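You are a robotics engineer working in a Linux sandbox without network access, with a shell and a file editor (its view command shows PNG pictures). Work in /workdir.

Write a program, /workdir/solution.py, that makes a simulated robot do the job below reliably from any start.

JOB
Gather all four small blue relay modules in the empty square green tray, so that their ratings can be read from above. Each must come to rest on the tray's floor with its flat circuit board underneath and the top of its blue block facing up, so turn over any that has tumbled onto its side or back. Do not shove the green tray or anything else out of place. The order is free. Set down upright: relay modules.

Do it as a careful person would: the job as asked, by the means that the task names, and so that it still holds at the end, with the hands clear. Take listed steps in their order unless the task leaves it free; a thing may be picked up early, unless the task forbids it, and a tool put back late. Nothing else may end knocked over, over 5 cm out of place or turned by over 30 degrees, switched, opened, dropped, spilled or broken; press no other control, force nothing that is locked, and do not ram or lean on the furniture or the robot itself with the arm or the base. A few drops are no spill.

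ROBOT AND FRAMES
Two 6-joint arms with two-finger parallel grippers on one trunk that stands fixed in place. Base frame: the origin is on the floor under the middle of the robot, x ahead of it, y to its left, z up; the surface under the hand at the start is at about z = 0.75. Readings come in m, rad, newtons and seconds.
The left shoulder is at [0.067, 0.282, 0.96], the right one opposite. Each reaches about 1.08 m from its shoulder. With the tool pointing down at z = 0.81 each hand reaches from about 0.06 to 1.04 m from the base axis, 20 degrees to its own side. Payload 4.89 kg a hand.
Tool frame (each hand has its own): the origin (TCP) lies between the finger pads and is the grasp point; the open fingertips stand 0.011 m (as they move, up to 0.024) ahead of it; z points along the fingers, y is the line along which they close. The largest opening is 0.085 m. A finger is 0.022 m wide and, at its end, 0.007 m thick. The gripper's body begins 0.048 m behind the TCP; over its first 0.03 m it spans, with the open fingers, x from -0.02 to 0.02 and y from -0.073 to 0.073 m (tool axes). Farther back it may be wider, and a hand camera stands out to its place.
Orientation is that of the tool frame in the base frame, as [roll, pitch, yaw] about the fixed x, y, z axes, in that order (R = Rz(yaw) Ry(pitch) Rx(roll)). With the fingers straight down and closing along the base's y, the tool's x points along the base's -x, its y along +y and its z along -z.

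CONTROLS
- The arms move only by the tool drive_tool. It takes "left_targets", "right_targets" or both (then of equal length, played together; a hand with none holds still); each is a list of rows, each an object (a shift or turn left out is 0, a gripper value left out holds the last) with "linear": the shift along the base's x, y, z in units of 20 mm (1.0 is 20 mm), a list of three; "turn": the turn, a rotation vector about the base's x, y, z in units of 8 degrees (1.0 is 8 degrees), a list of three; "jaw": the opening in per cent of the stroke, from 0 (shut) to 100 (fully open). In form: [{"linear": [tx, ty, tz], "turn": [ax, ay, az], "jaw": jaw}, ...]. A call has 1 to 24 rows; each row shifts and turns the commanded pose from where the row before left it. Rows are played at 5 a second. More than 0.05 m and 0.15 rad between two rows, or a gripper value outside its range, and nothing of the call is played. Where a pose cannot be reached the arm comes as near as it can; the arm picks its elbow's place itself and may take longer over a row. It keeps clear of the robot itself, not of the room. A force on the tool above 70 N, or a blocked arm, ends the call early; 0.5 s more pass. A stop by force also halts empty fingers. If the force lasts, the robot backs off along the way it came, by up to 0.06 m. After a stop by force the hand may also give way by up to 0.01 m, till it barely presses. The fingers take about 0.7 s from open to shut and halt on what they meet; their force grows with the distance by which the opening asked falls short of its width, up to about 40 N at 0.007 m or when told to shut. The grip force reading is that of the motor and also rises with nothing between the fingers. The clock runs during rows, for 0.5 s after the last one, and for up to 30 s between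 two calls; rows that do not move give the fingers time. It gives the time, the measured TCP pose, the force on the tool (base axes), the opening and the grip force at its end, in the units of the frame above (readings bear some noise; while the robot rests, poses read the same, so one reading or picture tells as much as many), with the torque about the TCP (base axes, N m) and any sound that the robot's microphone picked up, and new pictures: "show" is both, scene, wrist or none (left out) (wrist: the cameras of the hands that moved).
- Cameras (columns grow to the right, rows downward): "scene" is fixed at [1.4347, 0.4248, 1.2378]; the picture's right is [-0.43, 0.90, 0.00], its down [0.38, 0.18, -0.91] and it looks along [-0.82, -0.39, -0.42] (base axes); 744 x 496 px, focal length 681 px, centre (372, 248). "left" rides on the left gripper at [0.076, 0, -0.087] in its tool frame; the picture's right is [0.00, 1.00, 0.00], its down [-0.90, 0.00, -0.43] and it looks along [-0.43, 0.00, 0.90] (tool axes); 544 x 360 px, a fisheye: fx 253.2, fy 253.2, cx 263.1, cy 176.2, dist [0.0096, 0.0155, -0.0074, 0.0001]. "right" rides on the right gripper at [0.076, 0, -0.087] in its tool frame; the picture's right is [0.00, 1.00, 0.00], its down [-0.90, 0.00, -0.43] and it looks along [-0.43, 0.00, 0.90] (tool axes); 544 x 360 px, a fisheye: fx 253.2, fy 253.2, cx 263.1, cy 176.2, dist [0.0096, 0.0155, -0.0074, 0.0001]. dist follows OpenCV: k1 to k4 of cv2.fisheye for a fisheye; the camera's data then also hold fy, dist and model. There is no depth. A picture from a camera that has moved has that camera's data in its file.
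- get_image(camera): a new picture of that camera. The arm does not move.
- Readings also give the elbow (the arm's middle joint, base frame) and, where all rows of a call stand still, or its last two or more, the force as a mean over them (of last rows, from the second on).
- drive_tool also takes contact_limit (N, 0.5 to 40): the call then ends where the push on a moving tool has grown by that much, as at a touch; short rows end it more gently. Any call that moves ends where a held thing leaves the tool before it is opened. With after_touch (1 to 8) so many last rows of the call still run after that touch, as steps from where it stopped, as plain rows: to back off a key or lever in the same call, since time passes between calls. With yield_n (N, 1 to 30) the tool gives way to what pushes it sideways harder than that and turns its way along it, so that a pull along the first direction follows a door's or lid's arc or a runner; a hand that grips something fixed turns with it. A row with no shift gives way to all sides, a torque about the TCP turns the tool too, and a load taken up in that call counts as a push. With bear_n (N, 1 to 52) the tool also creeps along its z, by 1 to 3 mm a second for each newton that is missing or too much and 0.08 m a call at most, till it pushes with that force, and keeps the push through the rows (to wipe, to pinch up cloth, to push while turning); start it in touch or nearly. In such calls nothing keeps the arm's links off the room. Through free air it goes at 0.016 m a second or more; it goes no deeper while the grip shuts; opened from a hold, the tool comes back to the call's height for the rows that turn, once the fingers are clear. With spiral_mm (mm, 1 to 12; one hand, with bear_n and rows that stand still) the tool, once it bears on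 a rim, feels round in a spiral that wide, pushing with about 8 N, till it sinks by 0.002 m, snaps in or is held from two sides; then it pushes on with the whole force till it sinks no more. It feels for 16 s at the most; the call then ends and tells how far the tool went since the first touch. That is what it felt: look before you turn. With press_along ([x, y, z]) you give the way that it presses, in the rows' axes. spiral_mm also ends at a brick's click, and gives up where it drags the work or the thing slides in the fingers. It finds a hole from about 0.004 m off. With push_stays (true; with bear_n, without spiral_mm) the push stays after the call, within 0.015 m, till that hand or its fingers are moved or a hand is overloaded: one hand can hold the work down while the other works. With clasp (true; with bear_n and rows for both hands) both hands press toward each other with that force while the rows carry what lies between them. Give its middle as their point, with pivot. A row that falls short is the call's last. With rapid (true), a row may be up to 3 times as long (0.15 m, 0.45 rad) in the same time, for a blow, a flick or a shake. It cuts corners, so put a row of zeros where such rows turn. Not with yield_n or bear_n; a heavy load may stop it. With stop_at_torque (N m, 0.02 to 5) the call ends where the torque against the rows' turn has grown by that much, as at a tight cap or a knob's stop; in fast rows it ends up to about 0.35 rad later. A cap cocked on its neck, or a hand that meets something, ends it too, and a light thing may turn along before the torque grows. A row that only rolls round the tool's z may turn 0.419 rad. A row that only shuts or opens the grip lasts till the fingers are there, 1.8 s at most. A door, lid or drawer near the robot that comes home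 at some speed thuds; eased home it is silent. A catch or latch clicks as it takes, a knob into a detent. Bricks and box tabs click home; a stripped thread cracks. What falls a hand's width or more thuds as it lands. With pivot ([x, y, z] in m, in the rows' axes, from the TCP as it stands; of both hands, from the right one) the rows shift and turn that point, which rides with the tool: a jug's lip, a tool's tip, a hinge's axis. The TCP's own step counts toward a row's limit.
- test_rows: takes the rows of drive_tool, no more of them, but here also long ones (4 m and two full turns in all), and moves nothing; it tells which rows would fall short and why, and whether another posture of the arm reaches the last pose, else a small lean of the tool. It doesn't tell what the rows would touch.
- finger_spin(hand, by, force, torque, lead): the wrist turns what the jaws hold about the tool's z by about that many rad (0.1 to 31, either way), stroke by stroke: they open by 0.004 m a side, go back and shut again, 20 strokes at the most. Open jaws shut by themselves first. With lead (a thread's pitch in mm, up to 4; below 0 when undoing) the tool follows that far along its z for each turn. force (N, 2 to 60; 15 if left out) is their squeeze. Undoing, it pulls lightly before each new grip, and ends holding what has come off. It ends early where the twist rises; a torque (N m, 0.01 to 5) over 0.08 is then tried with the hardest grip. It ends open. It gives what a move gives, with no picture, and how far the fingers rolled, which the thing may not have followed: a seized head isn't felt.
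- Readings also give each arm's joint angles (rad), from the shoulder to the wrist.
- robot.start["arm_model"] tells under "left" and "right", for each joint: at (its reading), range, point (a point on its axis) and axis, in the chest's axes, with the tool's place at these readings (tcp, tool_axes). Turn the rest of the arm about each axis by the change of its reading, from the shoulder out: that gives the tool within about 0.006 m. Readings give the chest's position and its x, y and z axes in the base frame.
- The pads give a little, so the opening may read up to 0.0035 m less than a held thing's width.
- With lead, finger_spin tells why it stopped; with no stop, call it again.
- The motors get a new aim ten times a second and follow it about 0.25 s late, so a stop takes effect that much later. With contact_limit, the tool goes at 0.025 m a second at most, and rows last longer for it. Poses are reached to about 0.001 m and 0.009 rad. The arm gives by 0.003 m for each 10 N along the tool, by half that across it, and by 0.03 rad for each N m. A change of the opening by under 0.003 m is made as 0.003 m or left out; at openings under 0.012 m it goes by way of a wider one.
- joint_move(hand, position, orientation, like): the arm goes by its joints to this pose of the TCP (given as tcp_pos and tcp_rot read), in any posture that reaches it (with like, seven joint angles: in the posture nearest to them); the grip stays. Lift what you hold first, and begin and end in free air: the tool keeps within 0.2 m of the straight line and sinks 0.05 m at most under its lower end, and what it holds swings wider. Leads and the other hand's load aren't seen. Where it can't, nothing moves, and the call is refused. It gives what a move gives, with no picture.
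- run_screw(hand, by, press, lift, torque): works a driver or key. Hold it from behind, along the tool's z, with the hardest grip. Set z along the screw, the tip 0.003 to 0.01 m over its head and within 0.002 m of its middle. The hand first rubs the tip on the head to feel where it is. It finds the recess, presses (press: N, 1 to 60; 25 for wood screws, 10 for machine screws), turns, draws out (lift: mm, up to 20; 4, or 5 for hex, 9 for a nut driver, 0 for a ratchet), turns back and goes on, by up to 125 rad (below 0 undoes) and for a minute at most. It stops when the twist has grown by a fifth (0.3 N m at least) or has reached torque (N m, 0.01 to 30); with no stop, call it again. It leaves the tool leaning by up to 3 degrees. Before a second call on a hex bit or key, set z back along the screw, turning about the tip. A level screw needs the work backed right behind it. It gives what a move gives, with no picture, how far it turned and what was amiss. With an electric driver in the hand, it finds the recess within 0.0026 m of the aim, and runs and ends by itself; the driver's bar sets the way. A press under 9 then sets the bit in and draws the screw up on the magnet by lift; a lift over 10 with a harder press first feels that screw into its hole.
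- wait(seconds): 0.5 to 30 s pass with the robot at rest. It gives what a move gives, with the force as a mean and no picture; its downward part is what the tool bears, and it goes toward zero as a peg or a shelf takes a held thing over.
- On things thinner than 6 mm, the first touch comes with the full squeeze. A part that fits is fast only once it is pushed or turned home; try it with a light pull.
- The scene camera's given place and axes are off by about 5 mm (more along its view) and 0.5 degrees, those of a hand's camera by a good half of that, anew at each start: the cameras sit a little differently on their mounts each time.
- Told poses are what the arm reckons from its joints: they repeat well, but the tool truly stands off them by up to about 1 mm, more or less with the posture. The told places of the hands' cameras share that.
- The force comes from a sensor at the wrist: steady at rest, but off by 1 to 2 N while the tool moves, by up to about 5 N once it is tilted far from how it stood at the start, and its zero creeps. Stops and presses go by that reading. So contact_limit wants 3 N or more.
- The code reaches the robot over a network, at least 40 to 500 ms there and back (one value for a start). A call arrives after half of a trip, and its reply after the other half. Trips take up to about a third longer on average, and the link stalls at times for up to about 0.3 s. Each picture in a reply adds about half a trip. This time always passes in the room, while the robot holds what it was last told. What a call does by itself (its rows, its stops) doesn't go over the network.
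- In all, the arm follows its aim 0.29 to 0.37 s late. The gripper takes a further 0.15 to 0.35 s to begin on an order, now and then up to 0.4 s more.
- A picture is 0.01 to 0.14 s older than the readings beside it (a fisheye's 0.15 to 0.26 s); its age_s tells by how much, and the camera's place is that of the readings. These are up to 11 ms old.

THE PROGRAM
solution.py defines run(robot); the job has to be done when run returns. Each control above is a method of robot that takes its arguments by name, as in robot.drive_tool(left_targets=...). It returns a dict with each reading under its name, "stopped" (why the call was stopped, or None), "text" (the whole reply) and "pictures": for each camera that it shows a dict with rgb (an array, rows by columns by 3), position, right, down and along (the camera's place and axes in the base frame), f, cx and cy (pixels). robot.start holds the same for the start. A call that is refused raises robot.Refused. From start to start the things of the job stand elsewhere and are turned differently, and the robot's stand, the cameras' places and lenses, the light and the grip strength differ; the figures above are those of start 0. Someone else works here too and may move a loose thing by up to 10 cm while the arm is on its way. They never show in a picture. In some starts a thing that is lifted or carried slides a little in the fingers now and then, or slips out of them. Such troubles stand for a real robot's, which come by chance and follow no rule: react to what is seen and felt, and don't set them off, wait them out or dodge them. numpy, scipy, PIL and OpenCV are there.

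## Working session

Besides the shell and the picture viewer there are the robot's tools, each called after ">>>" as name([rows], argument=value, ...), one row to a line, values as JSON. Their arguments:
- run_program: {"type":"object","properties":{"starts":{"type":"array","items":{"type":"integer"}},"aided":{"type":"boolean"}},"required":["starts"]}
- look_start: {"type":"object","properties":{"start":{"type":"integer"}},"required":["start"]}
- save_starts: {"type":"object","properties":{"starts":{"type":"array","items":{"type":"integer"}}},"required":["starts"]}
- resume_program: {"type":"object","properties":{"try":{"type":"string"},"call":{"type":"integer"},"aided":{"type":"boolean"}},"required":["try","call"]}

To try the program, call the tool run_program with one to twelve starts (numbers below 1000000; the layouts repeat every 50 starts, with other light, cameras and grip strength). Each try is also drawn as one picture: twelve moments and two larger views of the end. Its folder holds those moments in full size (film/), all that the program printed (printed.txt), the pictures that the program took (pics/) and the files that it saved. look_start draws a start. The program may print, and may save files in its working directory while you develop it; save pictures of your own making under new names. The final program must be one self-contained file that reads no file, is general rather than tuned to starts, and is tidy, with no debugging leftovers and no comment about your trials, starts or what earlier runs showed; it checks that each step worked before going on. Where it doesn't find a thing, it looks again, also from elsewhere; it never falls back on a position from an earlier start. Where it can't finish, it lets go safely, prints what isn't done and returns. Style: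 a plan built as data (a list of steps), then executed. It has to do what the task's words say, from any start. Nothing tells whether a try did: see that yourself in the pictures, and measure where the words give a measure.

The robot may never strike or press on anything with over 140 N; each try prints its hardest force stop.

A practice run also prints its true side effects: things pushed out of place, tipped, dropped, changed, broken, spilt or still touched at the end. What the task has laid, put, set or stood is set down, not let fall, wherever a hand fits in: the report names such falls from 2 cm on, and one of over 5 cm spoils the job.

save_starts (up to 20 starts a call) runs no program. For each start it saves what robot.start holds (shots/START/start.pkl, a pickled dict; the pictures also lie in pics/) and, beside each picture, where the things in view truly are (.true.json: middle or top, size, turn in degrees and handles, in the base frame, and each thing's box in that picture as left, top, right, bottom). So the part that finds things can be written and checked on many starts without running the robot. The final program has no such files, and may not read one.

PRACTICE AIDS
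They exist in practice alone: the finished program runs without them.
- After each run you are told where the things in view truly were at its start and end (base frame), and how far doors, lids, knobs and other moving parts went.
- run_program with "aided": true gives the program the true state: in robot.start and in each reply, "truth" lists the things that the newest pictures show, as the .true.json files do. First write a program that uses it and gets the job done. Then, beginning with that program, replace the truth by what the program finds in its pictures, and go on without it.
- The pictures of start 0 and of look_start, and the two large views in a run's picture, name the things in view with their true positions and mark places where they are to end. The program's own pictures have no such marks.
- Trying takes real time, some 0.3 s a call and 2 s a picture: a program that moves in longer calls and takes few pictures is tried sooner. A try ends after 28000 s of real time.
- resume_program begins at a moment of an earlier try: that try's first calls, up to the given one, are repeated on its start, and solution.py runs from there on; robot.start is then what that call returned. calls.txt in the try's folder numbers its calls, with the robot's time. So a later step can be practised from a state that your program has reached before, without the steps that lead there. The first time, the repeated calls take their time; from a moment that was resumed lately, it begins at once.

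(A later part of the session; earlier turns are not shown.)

>>> run_program(starts=[0,51,64,15,59,66], aided=true)

```text
start 0: the program ran to its end; ended at 500 s after 327 calls; force stops 0; side effects: none; picture: runs/008_start0/film.png
truly, at the start (base frame, m): relay module middle [0.841, -0.247, 0.762], turned -51.0 degrees; pin tray top [0.665, 0.142, 0.752], turned -135.0 degrees; relay module middle [0.606, 0.011, 0.758], turned -139.0 degrees; relay module middle [0.824, 0.411, 0.759], turned 163.0 degrees; relay module middle [0.545, -0.006, 0.759], turned 100.0 degrees; fuse carrier middle [0.637, -0.213, 0.813], turned -135.0 degrees; driver power plug middle [0.726, -0.126, 0.817], turned -135.0 degrees; pulse dial middle [0.604, -0.165, 0.805], turned to -60.0 degrees (shut -120.0, open 120.0); usb cable middle [0.661, -0.354, 0.782]; fire button middle [0.628, -0.129, 0.797], slid to -0.0 (shut 0.0, open 0.002); auto switch middle [0.652, -0.104, 0.8], turned to 8.0 degrees (shut 8.0, open -8.0); coil driver middle [0.654, -0.145, 0.781], turned -135.0 degrees; sensor wire middle [0.732, -0.357, 0.773]; sensor wire middle [0.729, -0.359, 0.773]; arm switch middle [0.677, -0.08, 0.8], turned to 8.0 degrees (shut 8.0, open -8.0); pliers handle middle [0.607, -0.303, 0.755], turned to 0.0 degrees (shut 0.0, open 30.0)
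truly, at the end (base frame, m): relay module middle [0.662, 0.113, 0.761], turned -45.0 degrees; pin tray top [0.665, 0.142, 0.752], turned -135.0 degrees; relay module middle [0.669, 0.169, 0.761], turned -45.0 degrees; relay module middle [0.638, 0.138, 0.761], turned 135.0 degrees; relay module middle [0.692, 0.144, 0.761], turned 135.0 degrees; coil lead middle [0.483, -0.566, 0.796]; steel ball middle [0.514, -0.614, 0.798], turned -135.0 degrees; taped coil middle [0.517, -0.59, 0.789], turned -98.0 degrees; sensor wire middle [0.581, -0.611, 0.792]; speckled track curve middle [0.554, -0.724, 0.787], turned -135.0 degrees; sensor wire middle [0.46, -0.393, 0.754]; sensor wire middle [0.468, -0.393, 0.755]; charcoal track curve middle [0.596, -0.471, 0.783], turned -135.0 degrees; coil lead middle [0.489, -0.38, 0.754]; jumper wire middle [0.657, -0.605, 0.796]; coil lead middle [0.478, -0.373, 0.752]
truly, parts that move: pulse dial turns from -120 (shut) to 120 (open) degrees: -60 at the start, -60 to -60 on the way, -60 at the end; fire button slides from 0 (shut) to 2 (open) mm: -0 at the start, -0 to -0 on the way, -0 at the end; auto switch turns from 8 (shut) to -8 (open) degrees: 8 at the start, 8 to 8 on the way, 8 at the end; arm switch turns from 8 (shut) to -8 (open) degrees: 8 at the start, 8 to 8 on the way, 8 at the end; pliers handle turns from 0 (shut) to 30 (open) degrees: 0 at the start, 0 to 0 on the way, 0 at the end; volts dial turns from -120 (shut) to 120 (open) degrees: 0 at the start, 0 to 0 on the way, 0 at the end; supply power switch turns from 8 (shut) to -8 (open) degrees: 8 at the start, 8 to 8 on the way, 8 at the end; front long box flap turns from 0 (shut) to 190 (open) degrees: 229 at the start, 229 to 229 on the way, 229 at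 the end
All four relay modules stand upright in the tray.

start 51: the program ran to its end; ended at 802 s after 424 calls; force stops 0; side effects: none; picture: runs/008_start51/film.png
truly, at the start (base frame, m): relay module middle [0.877, -0.283, 0.762], turned -51.0 degrees; pin tray top [0.7, 0.106, 0.752], turned -135.0 degrees; relay module middle [0.64, -0.038, 0.758], turned 155.0 degrees; relay module middle [0.702, 0.264, 0.759], turned 167.0 degrees; relay module middle [0.661, -0.067, 0.759], turned 31.0 degrees; fuse carrier middle [0.673, -0.248, 0.813], turned -135.0 degrees; pulse dial middle [0.639, -0.201, 0.805], turned to -60.0 degrees (shut -120.0, open 120.0); fire button middle [0.663, -0.164, 0.797], slid to -0.0 (shut 0.0, open 0.002); pin tray middle [0.7, 0.106, 0.76], turned -135.0 degrees; driver power plug middle [0.762, -0.162, 0.817], turned -135.0 degrees; auto switch middle [0.688, -0.139, 0.8], turned to 8.0 degrees (shut 8.0, open -8.0); usb cable middle [0.696, -0.389, 0.782]; coil driver middle [0.689, -0.18, 0.781], turned -135.0 degrees; pliers handle middle [0.642, -0.339, 0.755], turned to 0.0 degrees (shut 0.0, open 30.0); arm switch middle [0.712, -0.115, 0.8], turned to 8.0 degrees (shut 8.0, open -8.0); long-nose pliers middle [0.61, -0.351, 0.755], turned 139.0 degrees
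truly, at the end (base frame, m): relay module middle [0.705, 0.134, 0.761], turned -45.0 degrees; pin tray top [0.7, 0.106, 0.752], turned -135.0 degrees; relay module middle [0.698, 0.077, 0.761], turned -45.0 degrees; relay module middle [0.673, 0.102, 0.761], turned 135.0 degrees; relay module middle [0.73, 0.108, 0.761], turned 135.0 degrees; taped coil middle [0.553, -0.625, 0.789], turned -98.0 degrees; sensor wire middle [0.496, -0.428, 0.754]; sensor wire middle [0.504, -0.428, 0.755]; coil lead middle [0.525, -0.415, 0.754]; coil lead middle [0.513, -0.408, 0.752]; charcoal track curve middle [0.631, -0.507, 0.783], turned -135.0 degrees; speckled track curve middle [0.589, -0.759, 0.787], turned -135.0 degrees; usb plug middle [0.669, -0.565, 0.759], turned 5.0 degrees; controller board middle [0.674, -0.619, 0.757], turned 5.0 degrees; long-nose pliers middle [0.61, -0.351, 0.755], turned 139.0 degrees; screw terminal adapter middle [0.709, -0.612, 0.756], turned -135.0 degrees
truly, parts that move: pulse dial turns from -120 (shut) to 120 (open) degrees: -60 at the start, -60 to -60 on the way, -60 at the end; fire button slides from 0 (shut) to 2 (open) mm: -0 at the start, -0 to -0 on the way, -0 at the end; auto switch turns from 8 (shut) to -8 (open) degrees: 8 at the start, 8 to 8 on the way, 8 at the end; pliers handle turns from 0 (shut) to 30 (open) degrees: 0 at the start, 0 to 0 on the way, 0 at the end; arm switch turns from 8 (shut) to -8 (open) degrees: 8 at the start, 8 to 8 on the way, 8 at the end; volts dial turns from -120 (shut) to 120 (open) degrees: 0 at the start, 0 to 0 on the way, 0 at the end; supply power switch turns from 8 (shut) to -8 (open) degrees: 8 at the start, 8 to 8 on the way, 8 at the end; front long box flap turns from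 0 (shut) to 190 (open) degrees: 229 at the start, 229 to 229 on the way, 229 at the end
centre_over_module: the module is no longer where it was
carry: the module slipped out of the fingers
carry: the module slipped out of the fingers
All four relay modules stand upright in the tray.

start 64: the program ran to its end; ended at 526 s after 321 calls; force stops 0; side effects: none; picture: runs/008_start64/film.png
truly, at the start (base frame, m): relay module middle [0.877, -0.283, 0.762], turned -51.0 degrees; pin tray top [0.7, 0.106, 0.752], turned -135.0 degrees; relay module middle [0.642, -0.025, 0.758], turned -139.0 degrees; relay module middle [1.045, 0.324, 0.759], turned -101.0 degrees; relay module middle [0.381, -0.097, 0.759], turned -63.0 degrees; fuse carrier middle [0.673, -0.248, 0.813], turned -135.0 degrees; usb cable middle [0.696, -0.389, 0.782]; pulse dial middle [0.639, -0.201, 0.805], turned to -60.0 degrees (shut -120.0, open 120.0); pliers handle middle [0.642, -0.339, 0.755], turned to 0.0 degrees (shut 0.0, open 30.0); sensor wire middle [0.764, -0.394, 0.773]; driver power plug middle [0.762, -0.162, 0.817], turned -135.0 degrees; sensor wire middle [0.768, -0.392, 0.773]; long-nose pliers middle [0.61, -0.351, 0.755], turned 139.0 degrees; two-pin connector middle [0.677, -0.381, 0.752], turned -136.0 degrees; fire button middle [0.663, -0.164, 0.797], slid to -0.0 (shut 0.0, open 0.002); coil lead middle [0.751, -0.509, 0.818]
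truly, at the end (base frame, m): relay module middle [0.698, 0.078, 0.761], turned -46.0 degrees; pin tray top [0.7, 0.106, 0.752], turned -135.0 degrees; relay module middle [0.729, 0.109, 0.761], turned -45.0 degrees; relay module middle [0.702, 0.135, 0.761], turned -45.0 degrees; relay module middle [0.671, 0.104, 0.761], turned 135.0 degrees; taped coil middle [0.553, -0.625, 0.789], turned -98.0 degrees; sensor wire middle [0.496, -0.428, 0.754]; sensor wire middle [0.504, -0.428, 0.755]; coil lead middle [0.525, -0.415, 0.754]; coil lead middle [0.513, -0.408, 0.752]; charcoal track curve middle [0.631, -0.507, 0.783], turned -135.0 degrees; speckled track curve middle [0.589, -0.759, 0.787], turned -135.0 degrees; usb plug middle [0.669, -0.565, 0.759], turned 5.0 degrees; long-nose pliers middle [0.61, -0.351, 0.755], turned 139.0 degrees; coil lead middle [0.751, -0.509, 0.818]; jumper wire middle [0.743, -0.584, 0.769]
truly, parts that move: pulse dial turns from -120 (shut) to 120 (open) degrees: -60 at the start, -60 to -60 on the way, -60 at the end; pliers handle turns from 0 (shut) to 30 (open) degrees: 0 at the start, 0 to 0 on the way, 0 at the end; fire button slides from 0 (shut) to 2 (open) mm: -0 at the start, -0 to -0 on the way, -0 at the end; auto switch turns from 8 (shut) to -8 (open) degrees: 8 at the start, 8 to 8 on the way, 8 at the end; arm switch turns from 8 (shut) to -8 (open) degrees: 8 at the start, 8 to 8 on the way, 8 at the end; volts dial turns from -120 (shut) to 120 (open) degrees: 0 at the start, 0 to 0 on the way, 0 at the end; supply power switch turns from 8 (shut) to -8 (open) degrees: 8 at the start, 8 to 8 on the way, 8 at the end; front long box flap turns from 0 (shut) to 190 (open) degrees: 229 at the start, 229 to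 229 on the way, 229 at the end
All four relay modules stand upright in the tray.

start 15: the program ran to its end; ended at 684 s after 371 calls; force stops 0; side effects: none; picture: runs/008_start15/film.png
truly, at the start (base frame, m): relay module middle [0.806, -0.212, 0.762], turned -51.0 degrees; pin tray top [0.629, 0.177, 0.752], turned -135.0 degrees; relay module middle [0.571, 0.046, 0.758], turned -139.0 degrees; relay module middle [0.779, 0.114, 0.759], turned -38.0 degrees; relay module middle [0.309, -0.025, 0.759], turned -19.0 degrees; steel ball middle [0.478, -0.579, 0.798], turned -135.0 degrees; taped coil middle [0.482, -0.555, 0.789], turned -98.0 degrees; sensor wire middle [0.545, -0.588, 0.791]; sensor wire middle [0.546, -0.576, 0.792]; speckled track curve middle [0.518, -0.689, 0.787], turned -135.0 degrees; jumper wire middle [0.621, -0.569, 0.796]; jumper wire middle [0.633, -0.587, 0.799]; jumper wire middle [0.636, -0.575, 0.791]; pin tray middle [0.629, 0.177, 0.76], turned -135.0 degrees; controller board middle [0.603, -0.548, 0.757], turned 5.0 degrees; charcoal track curve middle [0.56, -0.436, 0.783], turned -135.0 degrees
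truly, at the end (base frame, m): relay module middle [0.602, 0.174, 0.761], turned -45.0 degrees; pin tray top [0.629, 0.177, 0.752], turned -135.0 degrees; relay module middle [0.627, 0.148, 0.761], turned 135.0 degrees; relay module middle [0.657, 0.179, 0.761], turned -45.0 degrees; relay module middle [0.632, 0.204, 0.761], turned 135.0 degrees; coil lead middle [0.448, -0.531, 0.796]; steel ball middle [0.478, -0.579, 0.798], turned -135.0 degrees; taped coil middle [0.482, -0.555, 0.789], turned -98.0 degrees; speckled track curve middle [0.518, -0.689, 0.787], turned -135.0 degrees; jumper wire middle [0.621, -0.569, 0.796]; jumper wire middle [0.633, -0.587, 0.799]; charcoal track curve middle [0.56, -0.436, 0.783], turned -135.0 degrees; jumper wire middle [0.636, -0.575, 0.791]; controller board middle [0.603, -0.548, 0.757], turned 5.0 degrees; usb plug middle [0.598, -0.494, 0.759], turned 5.0 degrees; sensor wire middle [0.425, -0.358, 0.754]
truly, parts that move: pulse dial turns from -120 (shut) to 120 (open) degrees: -60 at the start, -60 to -60 on the way, -60 at the end; fire button slides from 0 (shut) to 2 (open) mm: -0 at the start, -0 to -0 on the way, -0 at the end; auto switch turns from 8 (shut) to -8 (open) degrees: 8 at the start, 8 to 8 on the way, 8 at the end; arm switch turns from 8 (shut) to -8 (open) degrees: 8 at the start, 8 to 8 on the way, 8 at the end; pliers handle turns from 0 (shut) to 30 (open) degrees: 0 at the start, 0 to 0 on the way, 0 at the end; volts dial turns from -120 (shut) to 120 (open) degrees: 0 at the start, 0 to 0 on the way, 0 at the end; supply power switch turns from 8 (shut) to -8 (open) degrees: 8 at the start, 8 to 8 on the way, 8 at the end; front long box flap turns from 0 (shut) to 190 (open) degrees: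 229 at the start, 229 to 229 on the way, 229 at the end
All four relay modules stand upright in the tray.

start 59: the program ran to its end; ended at 729 s after 364 calls; force stops 0; side effects: none; picture: runs/008_start59/film.png
truly, at the start (base frame, m): relay module middle [0.877, -0.283, 0.762], turned -51.0 degrees; pin tray top [0.7, 0.106, 0.752], turned -135.0 degrees; relay module middle [0.649, -0.009, 0.758], turned 161.0 degrees; relay module middle [0.757, 0.002, 0.759], turned 95.0 degrees; relay module middle [0.493, -0.142, 0.759], turned 109.0 degrees; fuse carrier middle [0.673, -0.248, 0.813], turned -135.0 degrees; pulse dial middle [0.639, -0.201, 0.805], turned to -60.0 degrees (shut -120.0, open 120.0); pin tray middle [0.7, 0.106, 0.76], turned -135.0 degrees; long-nose pliers middle [0.61, -0.351, 0.755], turned 139.0 degrees; coil lead middle [0.525, -0.415, 0.754]; usb cable middle [0.696, -0.389, 0.782]; coil lead middle [0.513, -0.408, 0.752]; pliers handle middle [0.642, -0.339, 0.755], turned to 0.0 degrees (shut 0.0, open 30.0); sensor wire middle [0.504, -0.428, 0.755]; sensor wire middle [0.496, -0.428, 0.754]; charcoal track curve middle [0.631, -0.507, 0.783], turned -135.0 degrees
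truly, at the end (base frame, m): relay module middle [0.728, 0.109, 0.761], turned -45.0 degrees; pin tray top [0.7, 0.106, 0.752], turned -135.0 degrees; relay module middle [0.706, 0.137, 0.761], turned -48.0 degrees; relay module middle [0.697, 0.077, 0.761], turned 134.0 degrees; relay module middle [0.672, 0.104, 0.761], turned 135.0 degrees; coil lead middle [0.519, -0.602, 0.796]; taped coil middle [0.553, -0.625, 0.789], turned -98.0 degrees; sensor wire middle [0.496, -0.428, 0.754]; sensor wire middle [0.504, -0.428, 0.755]; coil lead middle [0.525, -0.415, 0.754]; coil lead middle [0.513, -0.408, 0.752]; charcoal track curve middle [0.631, -0.507, 0.783], turned -135.0 degrees; speckled track curve middle [0.589, -0.759, 0.787], turned -135.0 degrees; usb plug middle [0.669, -0.565, 0.759], turned 5.0 degrees; controller board middle [0.674, -0.619, 0.757], turned 5.0 degrees; long-nose pliers middle [0.61, -0.351, 0.755], turned 139.0 degrees
truly, parts that move: pulse dial turns from -120 (shut) to 120 (open) degrees: -60 at the start, -60 to -60 on the way, -60 at the end; pliers handle turns from 0 (shut) to 30 (open) degrees: 0 at the start, 0 to 0 on the way, 0 at the end; fire button slides from 0 (shut) to 2 (open) mm: -0 at the start, -0 to -0 on the way, -0 at the end; auto switch turns from 8 (shut) to -8 (open) degrees: 8 at the start, 8 to 8 on the way, 8 at the end; arm switch turns from 8 (shut) to -8 (open) degrees: 8 at the start, 8 to 8 on the way, 8 at the end; volts dial turns from -120 (shut) to 120 (open) degrees: 0 at the start, 0 to 0 on the way, 0 at the end; supply power switch turns from 8 (shut) to -8 (open) degrees: 8 at the start, 8 to 8 on the way, 8 at the end; front long box flap turns from 0 (shut) to 190 (open) degrees: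 229 at the start, 229 to 229 on the way, 229 at the end
carry: the module slipped out of the fingers
carry: the module slipped out of the fingers
All four relay modules stand upright in the tray.

start 66: the program ran to its end; ended at 922 s after 543 calls; force stops 0; side effects: relay tipped; picture: runs/008_start66/film.png
truly, at the start (base frame, m): relay module middle [0.806, -0.212, 0.762], turned -51.0 degrees; pin tray top [0.629, 0.177, 0.752], turned -135.0 degrees; relay module middle [0.571, 0.046, 0.758], turned -139.0 degrees; relay module middle [0.626, 0.059, 0.759], turned 33.0 degrees; relay module middle [0.544, 0.214, 0.759], turned 112.0 degrees; fuse carrier middle [0.602, -0.177, 0.813], turned -135.0 degrees; pulse dial middle [0.569, -0.13, 0.805], turned to -60.0 degrees (shut -120.0, open 120.0); fire button middle [0.593, -0.093, 0.797], slid to -0.0 (shut 0.0, open 0.002); auto switch middle [0.617, -0.068, 0.8], turned to 8.0 degrees (shut 8.0, open -8.0); driver power plug middle [0.691, -0.091, 0.817], turned -135.0 degrees; coil driver middle [0.619, -0.11, 0.781], turned -135.0 degrees; arm switch middle [0.641, -0.044, 0.8], turned to 8.0 degrees (shut 8.0, open -8.0); pliers handle middle [0.572, -0.268, 0.755], turned to 0.0 degrees (shut 0.0, open 30.0); usb cable middle [0.625, -0.319, 0.782]; long-nose pliers middle [0.54, -0.28, 0.755], turned 139.0 degrees; pin tray middle [0.629, 0.177, 0.76], turned -135.0 degrees
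truly, at the end (base frame, m): relay module middle [0.626, 0.147, 0.761], turned -45.0 degrees; pin tray top [0.63, 0.176, 0.752], turned -135.0 degrees; relay module middle [0.48, 0.16, 0.759], turned 149.0 degrees; relay module middle [0.66, 0.187, 0.761], turned 68.0 degrees; relay module middle [0.602, 0.174, 0.761], turned -45.0 degrees; coil lead middle [0.448, -0.531, 0.796]; steel ball middle [0.478, -0.579, 0.798], turned -135.0 degrees; taped coil middle [0.482, -0.555, 0.789], turned -98.0 degrees; speckled track curve middle [0.518, -0.689, 0.787], turned -135.0 degrees; jumper wire middle [0.621, -0.569, 0.796]; jumper wire middle [0.633, -0.587, 0.799]; charcoal track curve middle [0.56, -0.436, 0.783], turned -135.0 degrees; jumper wire middle [0.636, -0.575, 0.791]; controller board middle [0.603, -0.548, 0.757], turned 5.0 degrees; usb plug middle [0.598, -0.494, 0.759], turned 5.0 degrees; sensor wire middle [0.425, -0.358, 0.754]
truly, parts that move: pulse dial turns from -120 (shut) to 120 (open) degrees: -60 at the start, -60 to -60 on the way, -60 at the end; fire button slides from 0 (shut) to 2 (open) mm: -0 at the start, -0 to -0 on the way, -0 at the end; auto switch turns from 8 (shut) to -8 (open) degrees: 8 at the start, 8 to 8 on the way, 8 at the end; arm switch turns from 8 (shut) to -8 (open) degrees: 8 at the start, 8 to 8 on the way, 8 at the end; pliers handle turns from 0 (shut) to 30 (open) degrees: 0 at the start, 0 to 0 on the way, 0 at the end; volts dial turns from -120 (shut) to 120 (open) degrees: 0 at the start, 0 to 0 on the way, 0 at the end; supply power switch turns from 8 (shut) to -8 (open) degrees: 8 at the start, 8 to 8 on the way, 8 at the end; front long box flap turns from 0 (shut) to 190 (open) degrees: 229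 at the start, 229 to 229 on the way, 229 at the end
centre_over_module: the module is no longer where it was
carry: the module slipped out of the fingers
lower: the fingers met something before they were around the module
lower: the fingers met something before they were around the module
lower: the fingers met something before they were around the module
lower: the fingers met something before they were around the module
lower: the fingers met something before they were around the module
lower: the fingers met something before they were around the module
lower: the fingers met something before they were around the module
lower: the fingers met something before they were around the module
lower: the fingers met something before they were around the module
Not done: 2 of the relay modules aren't upright in the tray; 0 weren't found.
```

```bash
cd /workdir; ls; ls runs | tail -30; wc -l src/*; cat dev/build.sh
```

```text
dev
pics
runs
shots
solution.py
src
start0
tr.py
002_start0
003_start0
004_start1
004_start14
004_start15
004_start16
004_start4
004_start9
005_start51
005_start53
005_start58
005_start64
005_start65
006_start110
006_start15
006_start51
006_start59
006_start64
006_start66
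007_start0
007_start15
007_start51
007_start64
008_start0
008_start15
008_start51
008_start59
008_start64
008_start66
  134 src/a_shapes.py
   85 src/b_camera.py
  131 src/c_fit.py
   85 src/d_stereo.py
  177 src/e_find.py
  107 src/f_arms.py
  236 src/g_plan.py
  405 src/h_job.py
 1360 total
#!/bin/bash
cd /workdir; cat src/[a-y]_*.py > solution.py; for f in "$@"; do cat dev/$f.py >> solution.py; done; python -m py_compile solution.py; rm -rf __pycache__
```

```bash
cd /workdir; cat src/a_shapes.py src/b_camera.py src/c_fit.py
```

```text
"""Gather the four relay modules upright in the green tray.

The hand cameras survey the bench: box models fitted to the pictures give the poses of the tray
and the modules, and stereo matching gives a height map of everything else. Each move of a module
is planned as a list of steps against that map and the arms' reach, executed, and checked by
looking again. A tumbled module is turned on a free patch of the table, a quarter turn at a time.
"""
import copy
import itertools
from collections import namedtuple
from dataclasses import dataclass
from functools import lru_cache

import cv2
import numpy as np
from scipy.spatial import cKDTree
from scipy.spatial.transform import Rotation

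# ---------------------------------------------------------------------------- poses and shapes

MM = 0.001
TABLE = 0.75
HANDS = ("left", "right")
X, Y, Z = np.eye(3)
POINTING_DOWN = np.diag([-1.0, 1.0, -1.0])


def turn(axis, angle=1.0):
    return cv2.Rodrigues(np.asarray(axis, float) * angle)[0]


def turn_between(start, end):
    return Rotation.from_matrix(end @ start.T).as_rotvec()


def norm(v):
    return np.linalg.norm(v, axis=-1)


def unit(v):
    return v / (norm(v)[..., None] + 1e-12)


@dataclass(eq=False)
class Pose:
    """A frame: its origin p and its axes, the columns of R."""
    p: np.ndarray
    R: np.ndarray

    def __matmul__(self, other):
        return Pose(self.p + self.R @ other.p, self.R @ other.R)

    def __call__(self, points):
        return points @ self.R.T + self.p

    def inverse(self):
        return Pose(-self.R.T @ self.p, self.R.T)

    def shifted(self, shift):
        return Pose(self.p + shift, self.R)

    def nudged(self, twist):
        return Pose(self.p + twist[:3], turn(twist[3:]) @ self.R)

    def near(self, other, metres, degrees):
        return (norm(self.p - other.p) < metres
                and norm(turn_between(self.R, other.R)) < np.radians(degrees))


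def box(x, y, z):
    """The eight corners of a box whose spans are given in millimetres."""
    return np.array(list(itertools.product(sorted(x), sorted(y), sorted(z)))) * MM


def surface_points(boxes, spacing):
    points = []
    for corners in boxes:
        edges = corners[[4, 2, 1]] - corners[0]
        shares = np.array(list(itertools.product(*[np.linspace(0, 1, int(n) + 2) for n in norm(edges) / spacing])))
        points.append(corners[0] + shares[(shares % 1 == 0).any(axis=1)] @ edges)
    return np.vstack(points)


FACES = np.array([[0, 1, 3, 2], [4, 6, 7, 5], [0, 4, 5, 1], [2, 3, 7, 6], [0, 2, 6, 4], [1, 5, 7, 3]])

# A module's frame: x across, y from the terminal to the pin header, z from the board to the label.
BOARD = box((-8.5, 8.5), (-19.5, 19.5), (-7.7, -6.3))
TERMINAL = box((-7.4, 7.4), (-17.9, -10.6), (-6.3, 2.2))
BLOCK = box((-7.5, 7.5), (-6.4, 12.4), (-6.3, 8.3))
HEADER = box((-5.6, 2.6), (15.4, 17.9), (-6.3, -4.0))
SOLDER_PINS = box((-8.5, 8.5), (-19.5, 19.5), (-8.7, -7.7))
MODULE = np.array([BOARD, TERMINAL, BLOCK, HEADER])
MODULE_CORNERS = np.vstack([*MODULE, SOLDER_PINS])

# The tray's frame lies in the middle of its underside.
TRAY = np.array([box((-50, 50), (-50, 50), (0, 20))])
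TRAY_WALLS = np.array([box((47, 50), (-50, 50), (0, 20)) @ turn(Z, k * np.pi / 2) for k in range(4)])
TRAY_FLOOR, TRAY_INSIDE = 2 * MM, 47 * MM


def fingertip(opening):
    """How far the fingertips stand ahead of the TCP; they swing forward as they close."""
    return np.sqrt(0.0571 ** 2 - (opening / 2 - 0.0049) ** 2) - 0.0328


def link(half_width, start, end, radius):
    """A flat link of the gripper between two joints (y, z), in millimetres."""
    dy, dz = np.subtract(end, start)
    shape = box((-half_width, half_width), (-radius, np.hypot(dy, dz) + radius), (-radius, radius))
    return Pose(np.r_[0, start] * MM, turn(X, np.arctan2(dz, dy)))(shape)


def pad_boxes(opening):
    """The outermost part of both fingers, in the tool frame."""
    w, t = opening / 2 / MM, fingertip(opening) / MM
    return np.array([shape for s in (-1, 1) for shape in (
        box((-11, 11), (s * w, s * (w + 7)), (t - 38, t)),
        box((-8, 8), (s * (w + 7), s * (w + 13)), (t - 45, t - 5)))])


def finger_boxes(opening):
    """Both fingers with their links, and the palm, in the tool frame."""
    w, t = opening / 2 / MM, fingertip(opening) / MM
    knuckle_y, knuckle_z = np.interp(w, (0, 25, 43), (55, 62, 65)), np.interp(w, (0, 43), (-63, -87))
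    boxes = [*pad_boxes(opening), box((-20, 20), (-40, 40), (-100, -64))]
    for s in (-1, 1):
        boxes += [link(19.5, (s * (w + 8), t - 45), (s * 13, -77), 5.5),
                  link(13.5, (s * (w + 8), t - 45), (s * (w + 25), t - 53), 5.5),
                  link(13.5, (s * (w + 25), t - 53), (s * knuckle_y, knuckle_z), 5.5)]
    return boxes


HAND_FITTINGS = [box((62, 94), (-13, 13), (-114, -80)), box((36, 70), (-6, 6), (-118, -98)),
                 box((-58, -30), (-18, 18), (-118, -75))]


# ---------------------------------------------------------------------------- pictures

@lru_cache(maxsize=None)
def pixel_rays(shape, lens):
    """The unit ray of every pixel of a fisheye picture, in the camera's axes."""
    fx, fy, cx, cy, *k = lens
    rows, columns = np.indices(shape)
    flat = np.dstack([(columns - cx) / fx, (rows - cy) / fy])
    angles = np.linspace(0, 1.5, 600)
    angle = np.interp(norm(flat), angles * np.polyval([*k[::-1], 1], angles ** 2), angles)
    return np.dstack([unit(flat) * np.sin(angle)[..., None], np.cos(angle)]).astype(np.float32)


def grown(mask, pixels):
    return cv2.dilate(mask.astype(np.uint8), disc(pixels)) > 0


def disc(radius):
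    offsets = np.arange(-int(radius), int(radius) + 1)
    return (np.hypot(offsets[:, None], offsets) <= radius + 0.3).astype(np.uint8)


def blurred(image, sigma):
    return cv2.GaussianBlur(image, (0, 0), sigma)


def ramp(value, low, high):
    return np.clip((value - low) / (high - low), 0, 1)


def blueness(rgb):
    """Like the other tints: 0 for grey, 1 or more for the colour, and below 0 for its opposites."""
    r, g, b = np.moveaxis(rgb, -1, 0)
    return np.minimum(b - r, 3 * (b - g) + 15) / 40


def greenness(rgb):
    r, g, b = np.moveaxis(rgb, -1, 0)
    return np.minimum(g - r, 2 * (g - b)) / (6 + 0.12 * g)


class View:
    """A picture from a hand camera, with the state of that hand."""

    def __init__(self, picture, hand, tool, opening):
        self.hand, self.tool, self.opening = hand, tool, opening
        self.rgb = np.asarray(picture["rgb"], np.float32)
        self.lens = (picture["f"], picture["fy"], picture["cx"], picture["cy"], *picture["dist"])
        self.rays = pixel_rays(self.rgb.shape[:2], self.lens)
        axes = np.column_stack([picture[name] for name in ("right", "down", "along")])
        self.told = Pose(np.array(picture["position"], float), axes)
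        self.mount(np.zeros(3))

    def mount(self, offset, load=()):
        """Correct the camera's place by an offset in tool axes, and mask out the hand and its load."""
        self.camera = self.told.shifted(self.tool.R @ offset)
        hand = self.silhouette([self.tool(corners) for corners in [*finger_boxes(self.opening), *load]])
        self.visible = ~grown(hand | (self.rays[..., 2] < np.cos(1.02)), 2)

    def silhouette(self, boxes):
        mask = np.zeros(self.rays.shape[:2], np.uint8)
        for corners in boxes:
            outline = cv2.convexHull((self.project(corners) * 16).round().astype(np.int32))
            cv2.fillConvexPoly(mask, outline, 1, shift=4)
        return mask > 0

    def project(self, points):
        fx, fy, cx, cy, *k = self.lens
        local = (points - self.camera.p) @ self.camera.R
        angle = np.minimum(np.arctan2(norm(local[..., :2]), local[..., 2]), 1.5)
        radius = angle * np.polyval([*k[::-1], 1], angle ** 2)
        return unit(local[..., :2]) * radius[..., None] * (fx, fy) + (cx, cy)

    def sample(self, image, grid):
        """The image's values where a two-dimensional grid of points shows in this view."""
        return cv2.remap(image.astype(np.float32), self.project(grid).astype(np.float32), None, cv2.INTER_LINEAR)

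    def share_seen(self, points):
        return float(self.sample(self.visible, points.reshape(1, -1, 3)).mean())

    def on_plane(self, column, row, height):
        ray = self.camera.R @ self.rays[int(round(row)), int(round(column))]
        return self.camera.p + ray * (height - self.camera.p[2]) / min(ray[2], -1e-3)


# ---------------------------------------------------------------------------- fitting box models

def face_cover(boxes, rays, softness):
    """How much of each ray's pixel each face covers; the boxes are given from the camera's place."""
    faces = boxes[:, FACES]
    middles = faces.mean(axis=2)
    outward = unit(middles - boxes.mean(axis=1, keepdims=True))
    facing = (outward * middles).sum(axis=-1) < 0
    sides = unit(np.cross(faces, np.roll(faces, -1, axis=2)))
    sides *= np.sign((sides * middles[:, :, None]).sum(axis=-1))[..., None] / softness
    edge = np.tanh(sides[facing].astype(np.float32) @ rays.T)
    cover = np.zeros((*facing.shape, len(rays)), np.float32)
    cover[facing] = np.maximum(edge[:, 0] + edge[:, 2], 0) * np.maximum(edge[:, 1] + edge[:, 3], 0) / 4
    # A box hides another if it lies wholly beyond one of that one's visible faces.
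    beyond = np.einsum("afk,bck->abfc", outward, boxes) - (outward * middles).sum(axis=-1)[:, None, :, None]
    hidden_by = ((beyond.min(axis=-1) > -1e-5) & facing[:, None]).any(axis=-1)
    open_share = 1 - np.minimum(cover.sum(axis=1), 1)
    for index, in_front in enumerate(hidden_by):
        cover[index] *= open_share[in_front].prod(axis=0)
    return cover.reshape(-1, len(rays)).T


class Patch:
    """The part of a view around a thing of one colour, and how it would look without that thing."""

    TINT_WEIGHT = 60.0

    def __init__(self, view, centre, radius, tint_of, ignore=(), outline_only=False):
        self.view = view
        reach = radius * view.lens[0] / norm(centre - view.camera.p) * 1.2 + 8
        size = view.rgb.shape[1::-1]
        self.corner = np.clip(view.project(centre) - reach, 0, np.subtract(size, 8)).astype(int)
        end = np.clip(view.project(centre) + reach, self.corner + 8, size).astype(int)
        window = self.window = np.s_[self.corner[1]:end[1], self.corner[0]:end[0]]
        rgb = view.rgb[window]
        self.rays = view.rays[window] @ view.camera.R.T.astype(np.float32)
        self.usable = view.visible[window] & ~grown(self.silhouette(ignore), 1)
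        tint = tint_of(blurred(rgb, 0.6))
        plain = (~grown(blurred(tint, 0.8) > 0.4, 2) & view.visible[window]).astype(np.float32)[..., None]
        weighted = np.dstack([rgb * plain, plain])
        spread = weighted + sum(w * blurred(weighted, s) for s, w in ((1.5, 1e-2), (5, 1e-4), (15, 1e-6)))
        background = spread[..., :3] / (spread[..., 3:] + 1e-15)
        ambient = np.minimum(tint_of(background), 0.5)
        self.tint = ramp((tint - ambient) / (1 - ambient), 0.3, 0.7) * (1 - plain[..., 0])
        if outline_only:
            rgb = background = np.zeros_like(rgb)
        self.background = np.dstack([background, np.zeros_like(tint)])
        self.seen = np.dstack([rgb, self.TINT_WEIGHT * self.tint])

    def silhouette(self, boxes):
        return self.view.silhouette(boxes)[self.window]

    def pixels_around(self, boxes, margin):
        inside = self.silhouette(boxes)
        chosen = grown(inside, margin) & self.usable
        return self.rays[chosen], self.seen[chosen] - self.background[chosen], self.background[chosen]


def robust(residual):
    return np.sqrt((residual ** 2).sum(axis=-1) + 15.0 ** 2)


def fit_boxes(patches, boxes_in, spreads, rounds=8):
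    """Find the parameters with which a box model looks most like the patches.

    boxes_in(parameters, view) gives the model's boxes, and spreads tells how far each parameter may
    plausibly lie from zero. Returns the parameters and how much of the pictures the model explains.
    """
    spreads = np.asarray(spreads, float)
    count, probe = len(spreads), 0.003
    state, gain, pixels = np.zeros(count), 0.0, []
    for number in range(rounds + 1):
        if number % 4 == 0:
            pixels = [patch.pixels_around(boxes_in(state * spreads, patch.view), 5) for patch in patches]
        curvature, slope, gain = 30 * np.eye(count), -30 * state, 0.0
        for patch, (rays, wanted, background) in zip(patches, pixels):
            if len(rays) < 20:
                continue
            view = patch.view
            softness = (2.0 if number < rounds // 3 else 1.1) / view.lens[0]
            probes = np.vstack([state, state + probe * np.eye(count)]) if number < rounds else [state]
            covers = [face_cover(boxes_in(s * spreads, view) - view.camera.p, rays, softness) for s in probes]
            cover = covers[0]
            front = wanted + cover.sum(axis=1, keepdims=True) * background
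            mean = front.sum(axis=0) / (cover.sum() + 1)
            colours = np.linalg.solve(cover.T @ cover + 0.5 * np.eye(cover.shape[1]), cover.T @ front + 0.5 * mean)
            colours = np.clip(colours, 0, 255).astype(np.float32)
            colours[:, 3] = Patch.TINT_WEIGHT
            drawn = [c @ colours - c.sum(axis=1, keepdims=True) * background for c in covers]
            residual = wanted - drawn[0]
            gain += float((robust(wanted) - robust(residual)).sum())
            if number < rounds:
                weight = robust(residual)[:, None] ** -0.5
                jacobian = np.array([((d - drawn[0]) * weight).ravel() for d in drawn[1:]]) / probe
                curvature += jacobian @ jacobian.T
                slope += jacobian @ (residual * weight).ravel()
        if number < rounds:
            step = 1.3 * np.linalg.solve(curvature + 0.002 * np.diag(np.diag(curvature)), slope)
            state += step / max(1.0, np.abs(step).max() / 0.7)
    return state * spreads, gain


def fit_pose(patches, shape, pose, freedoms, rounds=8):
    """Refine a pose along the given twists, each scaled to its plausible error."""
    amounts, gain = fit_boxes(patches, lambda a, _: pose.nudged(a @ freedoms)(shape), np.ones(len(freedoms)), rounds)
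    return pose.nudged(amounts @ freedoms), gain


ANY_WAY = np.diag([4 * MM, 4 * MM, 4 * MM, 0.2, 0.2, 0.2])
LEVEL = ANY_WAY[[0, 1, 2, 5]]
SLIDING = ANY_WAY[[0, 1, 5]]


def darkness(rgb):
    return 2.5 * (0.95 - rgb[..., 0] / (np.percentile(rgb[..., 0], 85) + 1))


def mount_offset(views):
    """How far a hand's camera sits off its told place, from the far corners of its open, dark pads."""
    view = copy.copy(views[0])
    view.rgb = np.percentile([v.rgb for v in views], 85, axis=0).astype(np.float32)
    view.visible = np.ones_like(view.visible)
    pads = pad_boxes(view.opening)[::2] + (0.8 * MM, 0, MM)  # as their rounded outline shows
    fingers = view.tool
    for _ in range(4):
        patches = [Patch(view, fingers(corner), 5 * MM, darkness) for corner in (pads[0, 3], pads[1, 1])]
        fingers, _ = fit_pose(patches, pads, fingers, ANY_WAY[:3], rounds=12)
    offset = view.tool.R.T @ (view.tool.p - fingers.p)
    return offset if norm(offset) < 15 * MM else np.zeros(3)
```

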